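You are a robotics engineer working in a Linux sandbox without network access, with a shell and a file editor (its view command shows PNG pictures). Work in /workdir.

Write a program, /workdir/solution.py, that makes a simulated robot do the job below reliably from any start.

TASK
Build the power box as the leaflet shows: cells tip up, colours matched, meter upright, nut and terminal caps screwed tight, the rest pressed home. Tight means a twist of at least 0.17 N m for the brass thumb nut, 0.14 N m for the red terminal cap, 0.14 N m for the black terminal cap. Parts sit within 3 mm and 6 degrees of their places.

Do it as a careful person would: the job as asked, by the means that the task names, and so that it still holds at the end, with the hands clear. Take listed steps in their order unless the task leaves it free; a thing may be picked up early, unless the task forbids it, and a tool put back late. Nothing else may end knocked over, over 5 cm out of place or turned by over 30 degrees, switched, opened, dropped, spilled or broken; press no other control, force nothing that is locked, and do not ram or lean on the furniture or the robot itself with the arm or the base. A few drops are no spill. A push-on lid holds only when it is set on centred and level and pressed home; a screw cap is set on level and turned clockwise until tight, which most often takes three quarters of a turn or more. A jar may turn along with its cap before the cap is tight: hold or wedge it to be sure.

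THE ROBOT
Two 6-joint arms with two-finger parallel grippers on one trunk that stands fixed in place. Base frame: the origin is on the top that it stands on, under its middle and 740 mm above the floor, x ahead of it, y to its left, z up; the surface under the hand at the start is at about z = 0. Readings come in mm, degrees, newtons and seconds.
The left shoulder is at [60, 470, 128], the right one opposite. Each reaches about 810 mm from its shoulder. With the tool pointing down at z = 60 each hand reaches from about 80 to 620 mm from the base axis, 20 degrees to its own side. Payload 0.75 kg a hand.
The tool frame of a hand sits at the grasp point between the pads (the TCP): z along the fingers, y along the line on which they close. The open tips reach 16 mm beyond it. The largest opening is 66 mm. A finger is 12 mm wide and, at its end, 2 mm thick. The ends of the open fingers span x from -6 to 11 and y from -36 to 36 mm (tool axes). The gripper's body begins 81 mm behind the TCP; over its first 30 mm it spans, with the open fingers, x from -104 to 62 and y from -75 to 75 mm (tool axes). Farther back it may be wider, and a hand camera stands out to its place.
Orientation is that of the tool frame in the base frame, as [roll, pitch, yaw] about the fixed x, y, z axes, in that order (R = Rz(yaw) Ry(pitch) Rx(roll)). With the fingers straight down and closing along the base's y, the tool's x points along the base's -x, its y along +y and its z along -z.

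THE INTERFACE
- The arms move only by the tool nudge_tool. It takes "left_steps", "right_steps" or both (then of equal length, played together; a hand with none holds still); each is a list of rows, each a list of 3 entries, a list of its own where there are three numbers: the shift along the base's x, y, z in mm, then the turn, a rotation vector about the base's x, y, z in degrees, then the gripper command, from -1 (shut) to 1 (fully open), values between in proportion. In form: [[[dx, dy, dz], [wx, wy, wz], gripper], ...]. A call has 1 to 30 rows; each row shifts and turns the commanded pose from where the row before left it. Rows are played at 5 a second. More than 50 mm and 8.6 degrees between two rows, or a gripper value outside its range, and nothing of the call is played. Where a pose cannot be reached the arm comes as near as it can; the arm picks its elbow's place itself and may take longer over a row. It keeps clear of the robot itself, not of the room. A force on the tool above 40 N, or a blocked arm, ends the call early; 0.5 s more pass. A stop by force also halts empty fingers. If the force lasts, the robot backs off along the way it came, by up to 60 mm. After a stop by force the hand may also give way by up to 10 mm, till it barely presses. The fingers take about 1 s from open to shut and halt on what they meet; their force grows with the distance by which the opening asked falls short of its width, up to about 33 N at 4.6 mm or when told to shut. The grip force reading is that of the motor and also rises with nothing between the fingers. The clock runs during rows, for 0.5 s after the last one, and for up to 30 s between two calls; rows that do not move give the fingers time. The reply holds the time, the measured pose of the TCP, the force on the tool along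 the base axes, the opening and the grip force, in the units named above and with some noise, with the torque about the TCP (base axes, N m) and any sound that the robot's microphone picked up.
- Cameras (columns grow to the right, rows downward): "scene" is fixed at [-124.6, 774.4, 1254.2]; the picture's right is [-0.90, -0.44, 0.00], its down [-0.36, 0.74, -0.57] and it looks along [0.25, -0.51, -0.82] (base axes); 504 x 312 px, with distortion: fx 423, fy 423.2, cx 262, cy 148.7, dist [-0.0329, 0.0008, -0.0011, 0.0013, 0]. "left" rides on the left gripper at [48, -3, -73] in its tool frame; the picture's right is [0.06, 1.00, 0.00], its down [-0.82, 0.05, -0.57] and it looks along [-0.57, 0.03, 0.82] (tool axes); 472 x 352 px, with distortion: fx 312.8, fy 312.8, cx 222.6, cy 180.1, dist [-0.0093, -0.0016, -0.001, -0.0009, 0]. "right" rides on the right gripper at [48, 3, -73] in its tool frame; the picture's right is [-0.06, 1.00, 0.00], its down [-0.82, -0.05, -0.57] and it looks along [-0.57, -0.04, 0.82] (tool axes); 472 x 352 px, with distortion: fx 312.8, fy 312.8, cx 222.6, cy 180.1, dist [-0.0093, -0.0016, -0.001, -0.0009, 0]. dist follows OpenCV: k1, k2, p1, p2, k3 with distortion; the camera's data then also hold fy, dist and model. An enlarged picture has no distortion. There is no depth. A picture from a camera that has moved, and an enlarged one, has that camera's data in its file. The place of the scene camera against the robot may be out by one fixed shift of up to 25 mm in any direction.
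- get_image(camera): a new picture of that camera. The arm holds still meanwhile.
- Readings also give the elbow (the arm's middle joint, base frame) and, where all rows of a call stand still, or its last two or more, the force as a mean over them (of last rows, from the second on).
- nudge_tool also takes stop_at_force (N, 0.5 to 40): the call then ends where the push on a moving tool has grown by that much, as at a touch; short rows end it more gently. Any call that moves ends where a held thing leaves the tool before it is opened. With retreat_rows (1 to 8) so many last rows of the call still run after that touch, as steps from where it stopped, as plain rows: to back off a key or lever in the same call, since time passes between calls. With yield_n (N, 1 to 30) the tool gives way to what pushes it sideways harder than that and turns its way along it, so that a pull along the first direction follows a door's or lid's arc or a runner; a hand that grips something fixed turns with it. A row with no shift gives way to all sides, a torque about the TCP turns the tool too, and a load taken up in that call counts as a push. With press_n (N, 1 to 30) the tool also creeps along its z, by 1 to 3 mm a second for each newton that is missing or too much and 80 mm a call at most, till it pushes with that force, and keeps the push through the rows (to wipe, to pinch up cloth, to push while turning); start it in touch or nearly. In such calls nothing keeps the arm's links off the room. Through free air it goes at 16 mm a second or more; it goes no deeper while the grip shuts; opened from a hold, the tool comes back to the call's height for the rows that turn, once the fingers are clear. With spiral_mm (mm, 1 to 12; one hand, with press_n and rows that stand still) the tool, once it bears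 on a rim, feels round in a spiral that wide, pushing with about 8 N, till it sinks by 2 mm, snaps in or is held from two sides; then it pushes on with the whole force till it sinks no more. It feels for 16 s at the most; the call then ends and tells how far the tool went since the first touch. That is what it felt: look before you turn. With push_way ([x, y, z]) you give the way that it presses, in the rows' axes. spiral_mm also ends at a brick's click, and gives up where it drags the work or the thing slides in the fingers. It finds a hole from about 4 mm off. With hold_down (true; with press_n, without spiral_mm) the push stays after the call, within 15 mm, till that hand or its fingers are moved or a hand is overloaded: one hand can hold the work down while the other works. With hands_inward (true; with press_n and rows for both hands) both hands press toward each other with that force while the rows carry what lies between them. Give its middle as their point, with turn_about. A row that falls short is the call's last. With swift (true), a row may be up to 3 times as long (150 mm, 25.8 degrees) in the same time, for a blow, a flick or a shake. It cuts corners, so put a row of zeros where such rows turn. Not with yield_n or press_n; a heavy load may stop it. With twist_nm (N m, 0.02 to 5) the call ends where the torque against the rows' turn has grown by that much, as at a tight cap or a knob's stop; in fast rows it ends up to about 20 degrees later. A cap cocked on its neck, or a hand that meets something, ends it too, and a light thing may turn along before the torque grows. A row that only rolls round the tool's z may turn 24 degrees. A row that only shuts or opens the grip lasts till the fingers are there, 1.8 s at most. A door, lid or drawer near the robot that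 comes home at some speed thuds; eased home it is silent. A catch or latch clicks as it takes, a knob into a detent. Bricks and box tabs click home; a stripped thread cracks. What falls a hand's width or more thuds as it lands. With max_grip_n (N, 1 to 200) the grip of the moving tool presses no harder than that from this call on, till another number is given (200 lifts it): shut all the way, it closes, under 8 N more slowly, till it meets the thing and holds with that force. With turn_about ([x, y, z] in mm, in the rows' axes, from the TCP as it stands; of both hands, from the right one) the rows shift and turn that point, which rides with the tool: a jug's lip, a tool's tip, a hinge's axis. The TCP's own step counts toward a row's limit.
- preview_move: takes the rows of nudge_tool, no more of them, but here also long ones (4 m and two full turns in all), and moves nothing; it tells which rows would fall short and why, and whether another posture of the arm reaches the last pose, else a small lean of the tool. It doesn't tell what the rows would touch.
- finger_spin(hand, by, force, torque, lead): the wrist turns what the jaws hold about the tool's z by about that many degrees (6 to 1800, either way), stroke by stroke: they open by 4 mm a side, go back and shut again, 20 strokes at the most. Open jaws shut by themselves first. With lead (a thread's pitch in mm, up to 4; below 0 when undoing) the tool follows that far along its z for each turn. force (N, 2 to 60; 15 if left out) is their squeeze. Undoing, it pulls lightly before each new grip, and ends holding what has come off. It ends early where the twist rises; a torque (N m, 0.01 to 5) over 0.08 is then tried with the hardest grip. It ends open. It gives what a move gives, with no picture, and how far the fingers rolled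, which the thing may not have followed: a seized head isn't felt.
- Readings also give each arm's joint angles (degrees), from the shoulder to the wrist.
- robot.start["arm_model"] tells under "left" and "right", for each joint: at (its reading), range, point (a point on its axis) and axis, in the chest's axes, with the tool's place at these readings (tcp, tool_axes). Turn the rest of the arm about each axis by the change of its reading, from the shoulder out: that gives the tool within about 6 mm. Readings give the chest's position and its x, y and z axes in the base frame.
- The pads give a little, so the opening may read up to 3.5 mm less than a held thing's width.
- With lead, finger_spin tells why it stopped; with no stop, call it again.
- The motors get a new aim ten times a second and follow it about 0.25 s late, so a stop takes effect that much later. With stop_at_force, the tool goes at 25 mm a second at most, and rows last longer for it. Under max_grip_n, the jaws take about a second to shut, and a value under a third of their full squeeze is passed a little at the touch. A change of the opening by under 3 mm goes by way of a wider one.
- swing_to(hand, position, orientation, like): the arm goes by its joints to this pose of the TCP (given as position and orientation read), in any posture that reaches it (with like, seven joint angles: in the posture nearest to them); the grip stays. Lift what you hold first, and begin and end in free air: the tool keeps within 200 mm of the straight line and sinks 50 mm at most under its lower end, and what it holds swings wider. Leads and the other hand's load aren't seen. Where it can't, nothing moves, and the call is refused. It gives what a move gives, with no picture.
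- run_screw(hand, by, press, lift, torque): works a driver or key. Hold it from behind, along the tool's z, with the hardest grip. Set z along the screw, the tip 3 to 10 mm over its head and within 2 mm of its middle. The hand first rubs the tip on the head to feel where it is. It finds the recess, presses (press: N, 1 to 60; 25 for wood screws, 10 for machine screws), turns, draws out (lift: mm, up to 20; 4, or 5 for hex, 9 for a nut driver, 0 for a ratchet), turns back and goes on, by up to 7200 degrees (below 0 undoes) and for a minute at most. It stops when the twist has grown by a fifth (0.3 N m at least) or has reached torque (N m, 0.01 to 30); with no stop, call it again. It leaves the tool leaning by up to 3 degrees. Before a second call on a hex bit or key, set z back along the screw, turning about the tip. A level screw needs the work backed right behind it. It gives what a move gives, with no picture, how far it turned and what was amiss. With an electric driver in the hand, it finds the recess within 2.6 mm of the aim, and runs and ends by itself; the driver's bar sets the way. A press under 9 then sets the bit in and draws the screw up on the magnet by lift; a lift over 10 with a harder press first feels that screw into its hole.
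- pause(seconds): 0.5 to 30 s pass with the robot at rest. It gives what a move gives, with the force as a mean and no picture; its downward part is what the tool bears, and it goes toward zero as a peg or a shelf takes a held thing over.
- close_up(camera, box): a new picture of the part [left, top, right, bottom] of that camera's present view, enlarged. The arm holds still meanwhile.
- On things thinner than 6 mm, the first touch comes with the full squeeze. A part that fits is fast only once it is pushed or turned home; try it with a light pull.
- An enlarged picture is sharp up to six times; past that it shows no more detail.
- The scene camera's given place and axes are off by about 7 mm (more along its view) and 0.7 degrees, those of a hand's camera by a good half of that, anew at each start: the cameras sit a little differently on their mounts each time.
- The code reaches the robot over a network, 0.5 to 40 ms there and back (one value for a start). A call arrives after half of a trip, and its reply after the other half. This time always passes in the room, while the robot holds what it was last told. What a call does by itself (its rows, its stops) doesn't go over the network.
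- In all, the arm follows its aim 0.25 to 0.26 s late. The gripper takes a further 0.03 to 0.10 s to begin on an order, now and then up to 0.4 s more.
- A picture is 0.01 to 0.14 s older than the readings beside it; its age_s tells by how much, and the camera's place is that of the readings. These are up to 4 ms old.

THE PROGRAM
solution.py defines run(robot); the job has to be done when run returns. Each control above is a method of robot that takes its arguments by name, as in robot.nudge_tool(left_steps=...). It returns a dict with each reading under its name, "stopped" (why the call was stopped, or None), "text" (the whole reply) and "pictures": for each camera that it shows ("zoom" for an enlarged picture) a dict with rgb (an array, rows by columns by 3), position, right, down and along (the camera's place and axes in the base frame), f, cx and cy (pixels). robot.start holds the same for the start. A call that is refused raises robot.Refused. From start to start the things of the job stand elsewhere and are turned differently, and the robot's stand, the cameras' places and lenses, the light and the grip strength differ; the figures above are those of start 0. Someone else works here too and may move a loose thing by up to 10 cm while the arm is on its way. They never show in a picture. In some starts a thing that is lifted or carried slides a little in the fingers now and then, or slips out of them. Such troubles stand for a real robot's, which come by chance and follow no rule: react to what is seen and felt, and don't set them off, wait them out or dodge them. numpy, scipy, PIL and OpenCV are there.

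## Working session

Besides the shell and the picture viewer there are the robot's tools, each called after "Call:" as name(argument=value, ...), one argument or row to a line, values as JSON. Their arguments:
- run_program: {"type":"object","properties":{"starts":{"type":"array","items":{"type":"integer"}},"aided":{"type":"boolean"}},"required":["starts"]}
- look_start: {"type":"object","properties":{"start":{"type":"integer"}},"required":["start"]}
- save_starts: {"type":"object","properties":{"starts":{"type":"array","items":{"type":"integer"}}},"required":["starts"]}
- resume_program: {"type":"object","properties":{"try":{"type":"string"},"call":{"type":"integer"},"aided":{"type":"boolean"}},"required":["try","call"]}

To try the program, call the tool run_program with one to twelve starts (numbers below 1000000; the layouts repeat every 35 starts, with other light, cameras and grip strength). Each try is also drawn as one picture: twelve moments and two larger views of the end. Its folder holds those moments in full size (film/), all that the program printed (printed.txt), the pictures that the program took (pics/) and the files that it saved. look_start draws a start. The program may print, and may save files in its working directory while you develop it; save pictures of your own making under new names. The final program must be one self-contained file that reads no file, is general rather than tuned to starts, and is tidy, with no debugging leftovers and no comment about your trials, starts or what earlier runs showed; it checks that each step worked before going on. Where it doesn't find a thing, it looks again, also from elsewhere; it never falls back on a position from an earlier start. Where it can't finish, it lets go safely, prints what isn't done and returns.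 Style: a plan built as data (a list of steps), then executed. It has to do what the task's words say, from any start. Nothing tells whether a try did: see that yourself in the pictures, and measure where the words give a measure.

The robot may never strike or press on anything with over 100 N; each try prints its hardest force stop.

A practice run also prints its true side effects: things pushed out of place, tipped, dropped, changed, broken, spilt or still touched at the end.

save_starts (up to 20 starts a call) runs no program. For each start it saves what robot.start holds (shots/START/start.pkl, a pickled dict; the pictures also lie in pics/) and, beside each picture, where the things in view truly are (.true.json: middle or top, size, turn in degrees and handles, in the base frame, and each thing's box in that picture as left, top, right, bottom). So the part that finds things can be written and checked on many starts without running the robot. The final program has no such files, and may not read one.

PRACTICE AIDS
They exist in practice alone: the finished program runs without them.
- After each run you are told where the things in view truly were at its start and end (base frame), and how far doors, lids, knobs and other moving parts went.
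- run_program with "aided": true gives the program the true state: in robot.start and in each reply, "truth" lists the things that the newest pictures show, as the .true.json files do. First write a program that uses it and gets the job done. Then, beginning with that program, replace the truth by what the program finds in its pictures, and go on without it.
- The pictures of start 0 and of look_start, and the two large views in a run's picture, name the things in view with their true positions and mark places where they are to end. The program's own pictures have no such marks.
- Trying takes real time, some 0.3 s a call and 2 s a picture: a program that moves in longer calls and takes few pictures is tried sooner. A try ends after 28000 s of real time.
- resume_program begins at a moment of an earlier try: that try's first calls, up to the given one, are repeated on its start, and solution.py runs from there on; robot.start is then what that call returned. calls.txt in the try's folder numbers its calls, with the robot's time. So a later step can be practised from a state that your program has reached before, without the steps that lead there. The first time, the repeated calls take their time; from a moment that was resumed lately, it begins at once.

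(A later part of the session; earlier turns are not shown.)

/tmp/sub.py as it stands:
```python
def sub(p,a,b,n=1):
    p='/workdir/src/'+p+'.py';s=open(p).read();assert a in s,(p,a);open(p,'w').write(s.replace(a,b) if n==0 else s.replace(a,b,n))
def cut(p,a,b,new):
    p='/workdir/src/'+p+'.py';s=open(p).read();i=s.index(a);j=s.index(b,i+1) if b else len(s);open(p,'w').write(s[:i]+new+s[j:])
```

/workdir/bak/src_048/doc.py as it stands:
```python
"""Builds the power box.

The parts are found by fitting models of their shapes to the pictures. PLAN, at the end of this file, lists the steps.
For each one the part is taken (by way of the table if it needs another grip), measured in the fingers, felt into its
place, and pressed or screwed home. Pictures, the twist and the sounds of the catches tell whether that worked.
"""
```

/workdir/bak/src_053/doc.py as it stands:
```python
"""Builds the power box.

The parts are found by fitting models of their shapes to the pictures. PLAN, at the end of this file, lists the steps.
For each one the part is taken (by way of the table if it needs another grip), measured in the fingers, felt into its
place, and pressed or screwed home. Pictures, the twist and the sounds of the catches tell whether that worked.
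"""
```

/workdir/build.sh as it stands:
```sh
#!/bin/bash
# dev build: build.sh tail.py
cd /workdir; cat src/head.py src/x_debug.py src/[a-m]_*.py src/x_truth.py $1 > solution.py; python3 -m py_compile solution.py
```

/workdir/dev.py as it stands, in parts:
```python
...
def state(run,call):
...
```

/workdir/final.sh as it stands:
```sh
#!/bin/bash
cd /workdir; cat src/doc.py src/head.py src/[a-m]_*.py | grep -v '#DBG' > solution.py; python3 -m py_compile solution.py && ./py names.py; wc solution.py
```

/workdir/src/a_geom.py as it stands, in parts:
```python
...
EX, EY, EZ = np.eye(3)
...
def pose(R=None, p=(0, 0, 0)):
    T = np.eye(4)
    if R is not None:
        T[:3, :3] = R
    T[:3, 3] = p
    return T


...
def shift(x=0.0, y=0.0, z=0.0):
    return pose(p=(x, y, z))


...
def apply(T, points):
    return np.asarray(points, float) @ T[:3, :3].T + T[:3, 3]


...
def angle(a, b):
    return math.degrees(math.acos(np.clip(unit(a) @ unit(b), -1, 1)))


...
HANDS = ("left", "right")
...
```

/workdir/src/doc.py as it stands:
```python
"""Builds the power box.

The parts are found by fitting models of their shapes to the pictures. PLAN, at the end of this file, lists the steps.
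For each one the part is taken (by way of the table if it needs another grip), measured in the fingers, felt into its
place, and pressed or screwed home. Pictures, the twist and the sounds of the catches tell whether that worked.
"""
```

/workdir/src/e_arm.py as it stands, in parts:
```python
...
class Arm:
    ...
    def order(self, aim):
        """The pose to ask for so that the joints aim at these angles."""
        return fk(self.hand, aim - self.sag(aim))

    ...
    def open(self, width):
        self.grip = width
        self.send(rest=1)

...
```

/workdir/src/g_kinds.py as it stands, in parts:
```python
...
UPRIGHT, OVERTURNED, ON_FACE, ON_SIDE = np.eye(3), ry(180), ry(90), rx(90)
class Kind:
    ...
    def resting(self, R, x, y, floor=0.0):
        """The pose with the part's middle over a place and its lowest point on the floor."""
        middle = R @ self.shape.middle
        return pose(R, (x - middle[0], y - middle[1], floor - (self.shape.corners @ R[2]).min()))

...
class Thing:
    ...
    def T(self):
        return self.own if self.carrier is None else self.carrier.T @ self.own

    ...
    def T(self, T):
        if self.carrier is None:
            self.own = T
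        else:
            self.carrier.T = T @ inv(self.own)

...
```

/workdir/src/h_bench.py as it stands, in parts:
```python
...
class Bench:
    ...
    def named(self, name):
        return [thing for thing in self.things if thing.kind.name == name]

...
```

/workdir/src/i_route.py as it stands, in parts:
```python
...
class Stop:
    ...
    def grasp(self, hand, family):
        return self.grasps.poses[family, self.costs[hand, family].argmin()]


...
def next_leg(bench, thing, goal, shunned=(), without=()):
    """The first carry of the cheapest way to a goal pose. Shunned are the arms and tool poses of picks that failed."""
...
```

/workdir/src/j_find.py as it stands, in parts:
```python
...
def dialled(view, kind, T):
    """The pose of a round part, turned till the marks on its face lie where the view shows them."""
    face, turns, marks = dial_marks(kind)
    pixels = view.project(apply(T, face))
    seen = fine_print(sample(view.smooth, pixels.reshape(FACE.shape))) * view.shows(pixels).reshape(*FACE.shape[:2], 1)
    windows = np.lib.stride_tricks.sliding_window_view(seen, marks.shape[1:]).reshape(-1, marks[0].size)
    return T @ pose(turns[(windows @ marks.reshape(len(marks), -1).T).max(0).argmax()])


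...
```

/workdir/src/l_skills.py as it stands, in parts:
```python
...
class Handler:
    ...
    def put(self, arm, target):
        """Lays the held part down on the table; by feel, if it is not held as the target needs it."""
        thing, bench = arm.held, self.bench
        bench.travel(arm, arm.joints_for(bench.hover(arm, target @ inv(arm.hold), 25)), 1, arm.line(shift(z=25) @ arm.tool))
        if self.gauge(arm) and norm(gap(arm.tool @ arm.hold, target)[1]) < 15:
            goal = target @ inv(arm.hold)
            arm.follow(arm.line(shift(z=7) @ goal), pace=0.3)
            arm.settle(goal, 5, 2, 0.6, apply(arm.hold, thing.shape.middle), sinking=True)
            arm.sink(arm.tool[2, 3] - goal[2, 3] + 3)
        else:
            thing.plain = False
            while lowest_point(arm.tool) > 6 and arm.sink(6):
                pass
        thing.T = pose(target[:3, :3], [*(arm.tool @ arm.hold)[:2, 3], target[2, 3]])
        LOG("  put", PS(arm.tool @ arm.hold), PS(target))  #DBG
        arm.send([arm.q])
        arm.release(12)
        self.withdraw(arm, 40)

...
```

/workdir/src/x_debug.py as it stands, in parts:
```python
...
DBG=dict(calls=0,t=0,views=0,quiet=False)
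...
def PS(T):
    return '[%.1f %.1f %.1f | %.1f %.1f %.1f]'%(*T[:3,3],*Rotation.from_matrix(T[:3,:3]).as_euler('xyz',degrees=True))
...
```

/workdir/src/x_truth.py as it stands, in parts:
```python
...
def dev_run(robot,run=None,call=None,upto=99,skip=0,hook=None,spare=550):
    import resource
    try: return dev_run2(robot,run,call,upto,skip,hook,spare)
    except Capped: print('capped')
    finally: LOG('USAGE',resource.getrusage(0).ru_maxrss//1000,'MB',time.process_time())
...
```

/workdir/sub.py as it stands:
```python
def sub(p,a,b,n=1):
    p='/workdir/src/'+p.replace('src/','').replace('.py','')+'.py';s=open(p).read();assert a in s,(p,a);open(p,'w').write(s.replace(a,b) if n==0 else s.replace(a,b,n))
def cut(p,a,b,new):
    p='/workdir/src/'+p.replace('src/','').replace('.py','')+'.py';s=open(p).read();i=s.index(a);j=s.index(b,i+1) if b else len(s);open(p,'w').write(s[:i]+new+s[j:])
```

View /tmp/a.png

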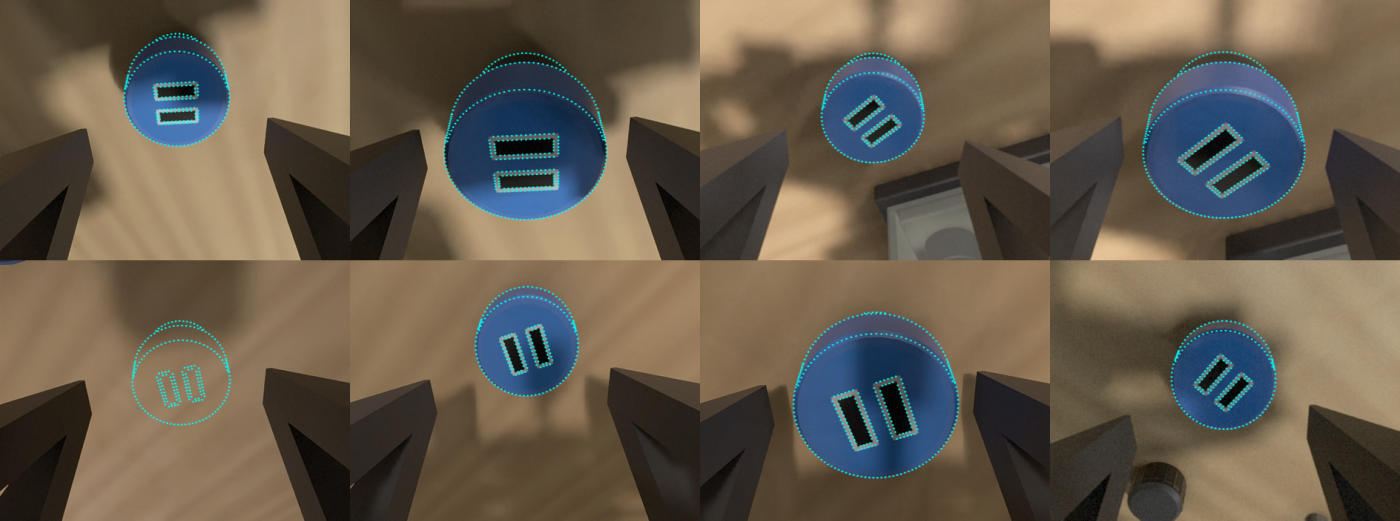

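View /tmp/b.png

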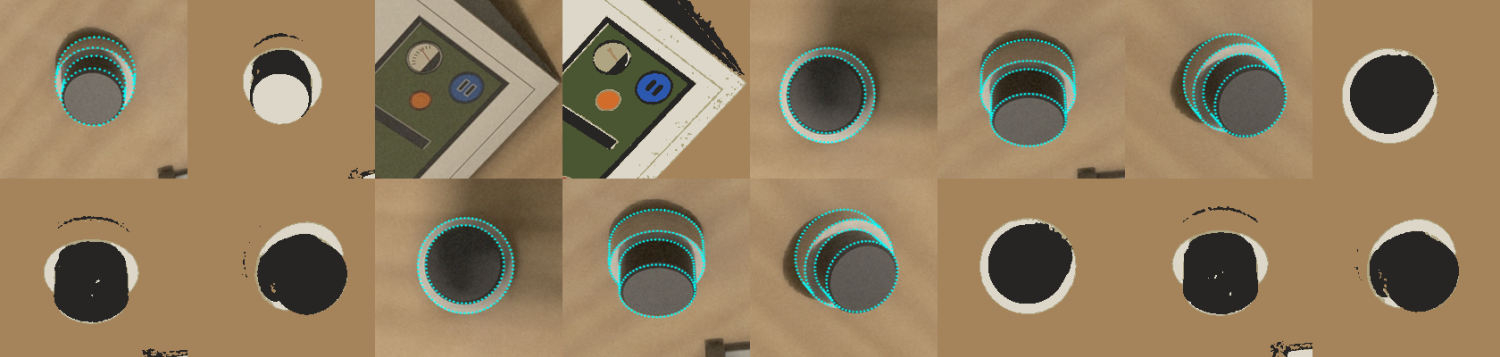

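```bash
cd /workdir && cat > /tmp/t.py <<'E'
exec(open('/workdir/dev.py').read())
B=state('053_start416',830)
p=B.named('meter')[0];p.T=p.kind.resting(OVERTURNED,212,-147)
g=B.named('hood')[0].T@shift(74,28,90)
leg=next_leg(B,p,g);c,route=DBG['route'];print(c)
for a,h,f,b in route: print(HANDS[h],PS(a.T),PS(a.T@a.grasp(h,f)),'->',PS(b.T),PS(b.T@b.grasp(h,f)))
E
./py /tmp/t.py; cat > /tmp/tail.py <<'E'
def run(robot): dev_run(robot,'053_start416',830,18)
E
./build.sh /tmp/tail.py
```

```text
173.76502799987793
right [212.0 -147.0 26.1 | 180.0 0.0 180.0] [222.3 -147.0 15.0 | 180.0 -36.0 180.0] -> [106.5 128.7 18.0 | -120.0 90.0 0.0] [101.0 138.3 28.3 | 180.0 54.0 -60.0]
left [106.5 128.7 18.0 | -120.0 90.0 0.0] [91.1 155.4 28.3 | 180.0 54.0 120.0] -> [347.5 1.3 100.9 | -0.1 0.2 -92.6] [348.0 11.4 131.8 | 179.9 -35.8 -92.6]
```

Call:
resume_program(
  try="053_start416",
  call=830,
  aided=true,
)

```text
start 416: the program ran to its end; ended at 1420 s after 199 calls; force stops 0; side effects: none; picture: runs/054_start416/film.png
truly, at the start (base frame, mm): power box base middle [327.0, 77.0, 53.0], turned -93.0 degrees; battery cell middle [433.0, 389.0, 33.0], turned -140.0 degrees; battery cell middle [96.0, 227.0, 33.0], turned 64.0 degrees; battery cell middle [228.0, -44.0, 33.0], turned -85.0 degrees; battery cell middle [432.0, 216.0, 9.0], turned -93.0 degrees; battery cell middle [267.0, 359.0, 38.0], turned -26.0 degrees; battery cell middle [429.0, 170.0, 33.0], turned -64.0 degrees; contact plate middle [129.0, -123.0, 14.0], turned -127.0 degrees; brass thumb nut middle [90.0, 44.0, 8.0], turned -161.0 degrees; red fuse middle [144.0, 305.0, 17.0], turned -87.0 degrees; blue fuse middle [74.0, 169.0, 17.0], turned 7.0 degrees; yellow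 fuse middle [160.0, 170.0, 17.0], turned -60.0 degrees; relay middle [229.0, 157.0, 18.0], turned -160.0 degrees; relay middle [121.0, 105.0, 18.0], turned 112.0 degrees; finned charger middle [460.0, 328.0, 8.0], turned -82.0 degrees; power box hood middle [391.0, -214.0, 68.0], turned -91.0 degrees
truly, at the end (base frame, mm): power box base middle [326.0, 78.0, 53.0], turned -92.0 degrees; battery cell middle [355.0, 154.0, 52.0], turned 16.0 degrees; contact plate middle [328.0, 129.0, 89.0], turned -92.0 degrees; power box hood middle [326.0, 78.0, 80.0], turned -92.0 degrees; volt meter middle [215.0, -146.0, 13.0], turned -56.0 degrees; charging outlet middle [294.0, 5.0, 115.0], turned -93.0 degrees; switch knob middle [324.0, 42.0, 125.0], turned -105.0 degrees; red terminal cap middle [396.0, -75.0, 10.0], turned 74.0 degrees; black terminal cap middle [195.0, 88.0, 10.0], turned -75.0 degrees; plate rest middle [129.0, -123.0, 5.0], turned -127.0 degrees; funnel lid middle [400.0, 475.0, 14.0], turned -90.0 degrees; charcoal cartridge middle [305.0, 525.0, 22.0], turned -90.0 degrees; thumb nut middle [405.0, 555.0, 8.0], turned -90.0 degrees; parts holder middle [292.0, 291.0, 10.0], turned -90.0 degrees; gravel cartridge middle [210.0, 525.0, 22.0], turned -90.0 degrees; sand cartridge middle [305.0, 615.0, 22.0], turned -90.0 degrees
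gave up meter no good hold of the meter was got
```

```bash
cd /workdir; cp bak/final_048.py solution.py; Q=1 W=220 X='witness|travel' ./rng 054_416 821 1273 | sed -E "s/survey ([0-9]+) \[.*('meter[^']*').*/survey \1 \2/" | head -30; tail -2 runs/054_start416/log.txt
```

```text
832 ===== 17 meter
832 route meter 47 [('right', '[126.3 -299.4 33.2 | 178.1 17.8 13.7]', '[346.5 -0.5 136.0 | 179.8 18.1 -122.7]')]
833 TROUBLE the right arm was stopped: out of reach 
839 STUDY meter view 0 0.0 1.0 known 0.64 best meter 0.0 [-0.69 1.41 0.14 -0.03 0.05 -0.03] [124.1 -299.5 -1.7 | -1.7 0.8 44.3]
839 TROUBLE the meter is not where it was seen 
845 survey 1 'meter 0.80 213,-147 lying'
851 STUDY meter view 8 0.67 1.0 known 0.8 best meter 0.67 [-0.45 0.59 -1.7 1.74 -3. 86.15] [212.4 -147.6 24.6 | -179.9 -2.9 72.8]
851 route meter 183 [('right', '[212.2 -157.3 12.9 | 179.2 -38.8 88.3]', '[98.7 137.0 27.9 | -155.5 51.4 -40.4]'), ('left', '[91.1 155.4 28.3 | 180.0 54.0 120.0]', '[348.0 11.4 131.8 | 179.9 -35.8 -92.6]')]
854 locate meter view 11 0.68 1.0 known 0.8 best meter 0.74 [ 0.01 -0.2 1.47 -1.53 -3.9 96.02] [212.5 -147.7 26.1 | 177.8 0.0 168.9]
854 route meter 174 [('right', '[222.6 -149.2 14.9 | 177.3 -35.9 170.5]', '[101.0 138.3 28.3 | 180.0 54.0 -60.0]'), ('left', '[91.1 155.4 28.3 | 180.0 54.0 120.0]', '[348.0 11.4 131.8 | 179.9 -35.8 -92.6]')]
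856 locate meter view 12 0.6 1.0 known 0.8 best meter 0.66 [ 0.19 0.21 -0.56 -0.27 -0.76 105.73] [213.1 -147.0 25.5 | 178.4 0.4 -85.4]
856 route meter 177 [('right', '[212.0 -136.8 14.4 | 178.1 -35.6 -84.2]', '[101.0 138.3 28.3 | 180.0 54.0 -60.0]'), ('left', '[91.1 155.4 28.3 | 180.0 54.0 120.0]', '[348.0 11.4 131.8 | 179.9 -35.8 -92.6]')]
858 locate meter view 13 0.75 1.0 known 0.8 best meter 0.81 [ -1.35 0.67 0.68 -3.41 -3.39 -103.67] [211.4 -145.7 26.2 | -177.4 0.5 170.9]
858 route meter 174 [('right', '[221.6 -147.8 15.1 | -176.8 -35.4 169.0]', '[101.0 138.3 28.3 | 180.0 54.0 -60.0]'), ('left', '[91.1 155.4 28.3 | 180.0 54.0 120.0]', '[348.0 11.4 131.8 | 179.9 -35.8 -92.6]')]
860 locate meter view 14 0.62 1.0 known 0.81 best meter 0.68 [ 1.12 -0.33 -0.72 2.75 3.88 123.94] [212.9 -146.6 25.5 | 178.7 0.4 -65.1]
860 route meter 174 [('right', '[208.3 -137.3 14.4 | 178.4 -35.6 -64.2]', '[101.0 138.3 28.3 | 180.0 54.0 -60.0]'), ('left', '[91.1 155.4 28.3 | 180.0 54.0 120.0]', '[348.0 11.4 131.8 | 179.9 -35.8 -92.6]')]
862 locate meter view 15 0.7 1.0 known 0.81 best meter 0.76 [-1.09 -0.24 0.5 -0.88 -0.85 59.32] [211.3 -146.5 26.0 | 178.5 -0.8 -5.8]
862 route meter 174 [('right', '[201.2 -145.8 14.7 | 178.1 -36.7 -4.7]', '[101.0 138.3 28.3 | 180.0 54.0 -60.0]'), ('left', '[91.1 155.4 28.3 | 180.0 54.0 120.0]', '[348.0 11.4 131.8 | 179.9 -35.8 -92.6]')]
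864 locate meter view 16 0.78 1.0 known 0.81 best meter 0.84 [ -0.29 -0.13 0.23 -1.91 0.41 113.16] [210.6 -147.0 26.2 | 177.8 0.7 107.4]
864 route meter 175 [('right', '[214.2 -156.8 15.2 | 177.3 -35.3 109.0]', '[101.0 138.3 28.3 | 180.0 54.0 -60.0]'), ('left', '[91.1 155.4 28.3 | 180.0 54.0 120.0]', '[348.0 11.4 131.8 | 179.9 -35.8 -92.6]')]
867 locate meter view 17 0.66 1.0 known 0.84 best meter 0.72 [ 1.68 -0.3 -0.07 -0.14 1.47 71.1 ] [212.9 -147.6 26.1 | 178.7 -0.3 178.5]
867 route meter 174 [('right', '[223.1 -147.6 14.9 | 178.4 -36.3 179.4]', '[101.0 138.3 28.3 | 180.0 54.0 -60.0]'), ('left', '[91.1 155.4 28.3 | 180.0 54.0 120.0]', '[348.0 11.4 131.8 | 179.9 -35.8 -92.6]')]
869 locate meter view 18 0.62 1.0 known 0.84 best meter 0.68 [ -0.1 0.79 -0.83 0.5 -0.11 108.3 ] [213.1 -146.4 25.3 | 178.5 0.1 -73.2]
869 route meter 179 [('right', '[209.8 -136.7 14.2 | 178.2 -35.9 -72.1]', '[101.0 138.3 28.3 | 180.0 54.0 -60.0]'), ('left', '[91.1 155.4 28.3 | 180.0 54.0 120.0]', '[348.0 11.4 131.8 | 179.9 -35.8 -92.6]')]
871 locate meter view 19 0.7 1.0 known 0.84 best meter 0.76 [-1.47 0.05 0.25 -0.88 0.33 86.73] [211.2 -145.9 25.5 | 177.7 -0.0 13.5]
871 TROUBLE no good hold of the meter was got 
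878 STUDY meter view 20 0.65 1.0 known 0.84 best meter 0.65 [ 0.74 -0.24 -1.61 2.22 1.29 100.92] [212.1 -147.0 23.9 | 179.6 -1.3 114.4]
878 route meter 174 [('right', '[216.3 -156.1 12.6 | 179.4 -37.3 114.8]', '[101.0 138.3 28.3 | 180.0 54.0 -60.0]'), ('left', '[91.1 155.4 28.3 | 180.0 54.0 120.0]', '[348.0 11.4 131.8 | 179.9 -35.8 -92.6]')]
880 locate meter view 23 0.64 1.0 known 0.84 best meter 0.7 [ 0.79 -0.27 1.58 0.61 -1.74 69.65] [212.9 -147.4 25.5 | 178.2 -0.2 -175.9]
880 route meter 174 [('right', '[223.1 -146.3 14.3 | 177.8 -36.2 -174.6]', '[101.0 138.3 28.3 | 180.0 54.0 -60.0]'), ('left', '[91.1 155.4 28.3 | 180.0 54.0 120.0]', '[348.0 11.4 131.8 | 179.9 -35.8 -92.6]')]
1029 1420.1 GAVE UP no good hold of the meter was got
1029 1420.1 USAGE 182 MB 148.47
```

```bash
cd /workdir && cat > /tmp/e.py <<'E'
exec(open('/workdir/sub.py').read())
sub('j_find','''    """The pose of a round part, turned till the marks on its face lie where the view shows them."""
''','''    """The pose of a round part, turned till the marks on its face lie where the view shows them, if it does."""
    if angle(view.camera[:3, 3] - apply(T, kind.shape.high * EZ), T[:3, 2]) > 80:
        return T
''')
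sub('l_skills','''        thing.T = pose(target[:3, :3], [*(arm.tool @ arm.hold)[:2, 3], target[2, 3]])
''','''        thing.T = pose(target[:3, :3], [*(arm.tool @ arm.hold)[:2, 3], target[2, 3]])
        thing.plain &= not (thing.kind.dial and target[2, 2] < 0.9)
''')
E
./py /tmp/e.py; cat > /tmp/tail.py <<'E'
def run(robot):
    def hook(B):
        for a in B.arms: a.aim=a.q.copy();a.axis=a.order(a.aim)[:3,2]
        p=B.bench.named('meter')[0];p.T=p.kind.resting(OVERTURNED,212,-147);p.plain=False
    dev_run(robot,'053_start416',830,18,hook=hook,spare=70)
E
./build.sh /tmp/tail.py
```

```text
(no output)
```

Call:
resume_program(
  try="053_start416",
  call=830,
  aided=true,
)

```text
start 416: the program ran to its end; ended at 1047 s after 81 calls; force stops 0; side effects: none; picture: runs/055_start416/film.png
truly, at the start (base frame, mm): power box base middle [327.0, 77.0, 53.0], turned -93.0 degrees; battery cell middle [433.0, 389.0, 33.0], turned -140.0 degrees; battery cell middle [96.0, 227.0, 33.0], turned 64.0 degrees; battery cell middle [228.0, -44.0, 33.0], turned -85.0 degrees; battery cell middle [432.0, 216.0, 9.0], turned -93.0 degrees; battery cell middle [267.0, 359.0, 38.0], turned -26.0 degrees; battery cell middle [429.0, 170.0, 33.0], turned -64.0 degrees; contact plate middle [129.0, -123.0, 14.0], turned -127.0 degrees; brass thumb nut middle [90.0, 44.0, 8.0], turned -161.0 degrees; red fuse middle [144.0, 305.0, 17.0], turned -87.0 degrees; blue fuse middle [74.0, 169.0, 17.0], turned 7.0 degrees; yellow fuse middle [160.0, 170.0, 17.0], turned -60.0 degrees; relay middle [229.0, 157.0, 18.0], turned -160.0 degrees; relay middle [121.0, 105.0, 18.0], turned 112.0 degrees; finned charger middle [460.0, 328.0, 8.0],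 turned -82.0 degrees; power box hood middle [391.0, -214.0, 68.0], turned -91.0 degrees
truly, at the end (base frame, mm): power box base middle [326.0, 78.0, 53.0], turned -92.0 degrees; battery cell middle [355.0, 154.0, 52.0], turned 16.0 degrees; contact plate middle [328.0, 129.0, 89.0], turned -92.0 degrees; power box hood middle [326.0, 78.0, 80.0], turned -92.0 degrees; volt meter middle [351.0, 3.0, 115.0], turned -92.0 degrees; charging outlet middle [295.0, 5.0, 115.0], turned -92.0 degrees; switch knob middle [324.0, 42.0, 125.0], turned -105.0 degrees; red terminal cap middle [396.0, -75.0, 10.0], turned 74.0 degrees; black terminal cap middle [195.0, 88.0, 10.0], turned -75.0 degrees; funnel lid middle [400.0, 475.0, 14.0], turned -90.0 degrees; charcoal cartridge middle [305.0, 525.0, 22.0], turned -90.0 degrees; thumb nut middle [405.0, 555.0, 8.0], turned -90.0 degrees; parts holder middle [292.0, 291.0, 10.0], turned -90.0 degrees; gravel cartridge middle [210.0, 525.0, 22.0], turned -90.0 degrees; sand cartridge middle [305.0, 615.0, 22.0], turned -90.0 degrees; thumb nut middle [405.0, 620.0, 8.0], turned -90.0 degrees
```

```bash
cd /workdir; cp bak/final_048.py solution.py; Q=1 W=250 X='witness|travel|sink|sight' ./rng 055_416 821 1273 | sed -E "s/survey ([0-9]+) \[.*('meter[^']*').*/survey \1 \2/" | head -44
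```

```text
832 ===== 17 meter
838 STUDY meter view 0 0.69 1.0 known 0.64 best meter 0.69 [ 0.17 0.01 -1.73 1.56 -0.18 6.52] [212.2 -147.3 24.4 | 178.4 0.3 -173.5]
838 route meter 174 [('right', '[222.4 -145.9 13.3 | 178.1 -35.7 -172.4]', '[101.0 138.3 28.3 | 180.0 54.0 -60.0]'), ('left', '[91.1 155.4 28.3 | 180.0 54.0 120.0]', '[348.0 11.4 131.8 | 179.9 -35.8 -92.6]')]
840 locate meter view 3 0.67 1.0 known 0.69 best meter 0.73 [ 0.32 0.29 1.05 -2.02 1.69 -0.07] [212.9 -146.6 25.4 | -179.7 -1.6 -173.6]
844 between view 4 0.78 1.0 [-0.13 0.12 0.52 -0.18 -0.06 0.05]
845 gripped 34.2 of 36
848 gauge view 5 0.76 [ 0.33 -0.17 0.08 0.13 1.17 0.87]
851 put [105.0 129.1 18.1 | -41.1 89.5 79.1] [106.5 128.7 18.0 | -120.0 90.0 0.0]
861 STUDY meter view 6 0.59 1.0 known 0.73 best meter 0.59 [ 2.06 -2.6 -1.26 67.2 -96.83 -16.84] [106.8 126.9 13.1 | -71.7 -27.1 21.2]
861 route meter 66 [('left', '[90.0 154.3 26.6 | -161.8 -44.9 -77.1]', '[343.5 0.3 135.5 | 179.8 27.0 -167.7]')]
864 locate meter view 9 0.73 1.0 known 0.73 best meter 0.79 [-1.23 -2.03 0.79 -0.96 -0.28 -1.17] [105.4 124.7 14.1 | -72.8 -27.0 20.6]
868 between view 10 0.67 1.0 [ 0.43 0.06 -0.35 0.09 -0.04 0.09]
869 gripped 34.2 of 36
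876 gauge view 13 0.8 [-0.08 -0.08 0.33 -0.31 0.33 0.12]
879 gauge view 14 0.82 [ 0.08 -0.04 0.13 -0.06 -0. 0.12]
888 over [-0.9 -0.9 15.0 | -0.8 0.4 0.5] [0. 0.] 12.8
888 TRUTH meter [-0.85 -2.43 14.95] yaw -92.0 tilt 1 [117.0, 144.0] carrier [326.0, 78.0, 80.0] -92.0
891 SUNK meter 0 5.18 [-0.3 0.1 8.8 | -0.8 0.4 0.6] drift [-0.3 0.1]
892 > l{2} [340.64 0.99 136.44] F [ 7.6 -19. 8.7] M [0.1, 0.13, 0.16] w 34.2 32.5 heard: snap
892 pushed 4.0 [-0.2 0.7 -0.3 | -0.3 0.0 0.4] -1.93
893 > l{1} [340.65 0.9 137.21] F [-4.3 11.3 -8.5] M [-0.45, -0.27, -0.17] w 34.2 33.0 heard: pop
894 gauge view 16 0.8 [-0.08 0.04 -0.08 0. 0.83 -0.12]
895 entered [0.1 0.5 -0.0 | -1.0 -0.3 0.3] ['snap', 'pop']
895 TRUTH meter [ 0.08 -0.4 0.95] yaw -92.0 tilt 0 [104.0, 130.0] carrier [325.0, 78.0, 81.0] -92.0
895 let go [ 2. 1.39 0.99 0.22 -0.68]
905 > r{2} [311.52 78.03 159.32] F [ -4.1 -16.2 2.2] M [0.14, -0.01, 0.16] w 0.0 23.8 heard: snap
906 PRESSED hood [0.92 1.84 0.82] ['snap']
911 END ['snap', 'snap', 'snap', 'snap', 'snap', 'snap', 'snap', 'snap', 'pop', 'snap', 'snap', 'pop', 'snap', 'snap', 'pop', 'snap'] 0
911 USAGE 250 MB 23.61
```

```bash
cd /workdir && ./final.sh && cp solution.py bak/final_056.py && rm -rf bak/src_056 && cp -r src bak/src_056 && grep -nE 'DBG|LOG\(|WITNESS|TRACE|FIT\(|KEEP|pickle|truth|open\(.*["'"'"']' solution.py; diff bak/final_048.py solution.py; ls runs | tail -3
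```

```text
unused ['run']
unused methods []
  2607  17597 141204 solution.py
391c391
< METER = Shape(disc(0, 0, 36, 13.5, 26, WHITE, 1.2), disc(0, 0, 28, 0, 13.5, None, 0.5),
---
> METER = Shape(disc(0, 0, 36, 13.5, 26, WHITE, 1.2), disc(0, 0, 28, 0, 13.5, BLACK, 0.5),
395c395
< OUTLET = Shape(disc(0, 0, 36, 13.5, 26, BLUE, 1.2), disc(0, 0, 28, 0, 13.5, None, 0.5),
---
> OUTLET = Shape(disc(0, 0, 36, 13.5, 26, BLUE, 1.2), disc(0, 0, 28, 0, 13.5, BLACK, 0.5),
1132c1132
<     Kind("plate", PLATE, [(ORANGE,)], 180, across(EY, 60, 6.5), perches=[10]),
---
>     Kind("plate", PLATE, [(ORANGE,)], 180, across(EY, 60, 6.5), perches=[10, 85]),
1609c1609,1611
<     """The pose of a round part, turned till the marks on its face lie where the view shows them."""
---
>     """The pose of a round part, turned till the marks on its face lie where the view shows them, if it does."""
>     if angle(view.camera[:3, 3] - apply(T, kind.shape.high * EZ), T[:3, 2]) > 80:
>         return T
1646,1647c1648,1649
<     """Whether two things claim the same place."""
<     margin = 4 if a.kind in SMALL and b.kind in SMALL else 20 * (a.kind is b.kind)
---
>     """Whether two things claim the same place. High on the box, a part may sit around a rod."""
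>     margin = 4 if a.kind in SMALL and b.kind in SMALL else 20 if a.kind is b.kind else -6 * (max(a.T[2, 3], b.T[2, 3]) > 80)
2015a2018
>         thing.plain &= not (thing.kind.dial and target[2, 2] < 0.9)
2139c2142
<         self.sounds_before, self.turned, self.sure, self.pressed_to = 0, 0.0, False, []
---
>         self.sounds_before, self.turned, self.sure, self.fell, self.pressed_to = 0, 0.0, False, False, []
2192a2196,2208
>         """Brings the held part into its place and lets it go. One that slips out right over it may have fallen in."""
>         self.arm, self.sounds_before, thing = arm, len(arm.heard), arm.held
>         try:
>             self.tap_in()
>         except Lost as trouble:
>             if trouble.thing is not thing or thing.shape is HOOD or norm(self.offset()[:2, 3]) > 20:
>                 raise
>         self.thing, self.fitter, self.grasp, self.turned, self.fell = thing, arm, inv(arm.hold), 0.0, not arm.held
>         self.sure = (self.latched() or self.step.twist > 0) and self.aligned(self.offset()) and not self.fell
>         thing.own, thing.carrier, thing.score = shift(*self.step.place), self.carrier, 1.0
>         self.let_go()
> 
>     def tap_in(self):
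2194c2210
<         self.arm, step, scale, taps = arm, self.step, max(1.0, self.kind.shape.radius / 55), []
---
>         arm, step, scale, taps = self.arm, self.step, max(1.0, self.kind.shape.radius / 55), []
2217c2233
<                 break
---
>                 return
2221,2227c2237,2238
<                 break
<         else:
<             raise Failed(f"the {step.part} did not go in")
<         self.turned, self.sure = 0.0, (self.latched() or step.twist > 0) and self.aligned(self.offset())
<         self.thing, self.fitter, self.grasp = arm.held, arm, inv(arm.hold)
<         self.thing.own, self.thing.carrier, self.thing.score = shift(*step.place), self.carrier, 1.0
<         self.let_go()
---
>                 return
>         raise Failed(f"the {step.part} did not go in")
2416,2418c2427,2429
<         """The pose of the part from home. Where a glance does not show it in its place, at most so high, it is studied.
<         One that is amiss counts as loose again."""
<         thing, offset = self.thing, self.inspect()
---
>         """The pose of the part from home. If it fell, or a glance does not show it in its place and at most so high,
>         it is studied. One that is amiss counts as loose again."""
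>         thing, offset = self.thing, None if self.fell else self.inspect()
053_start422
054_start416
055_start416
```

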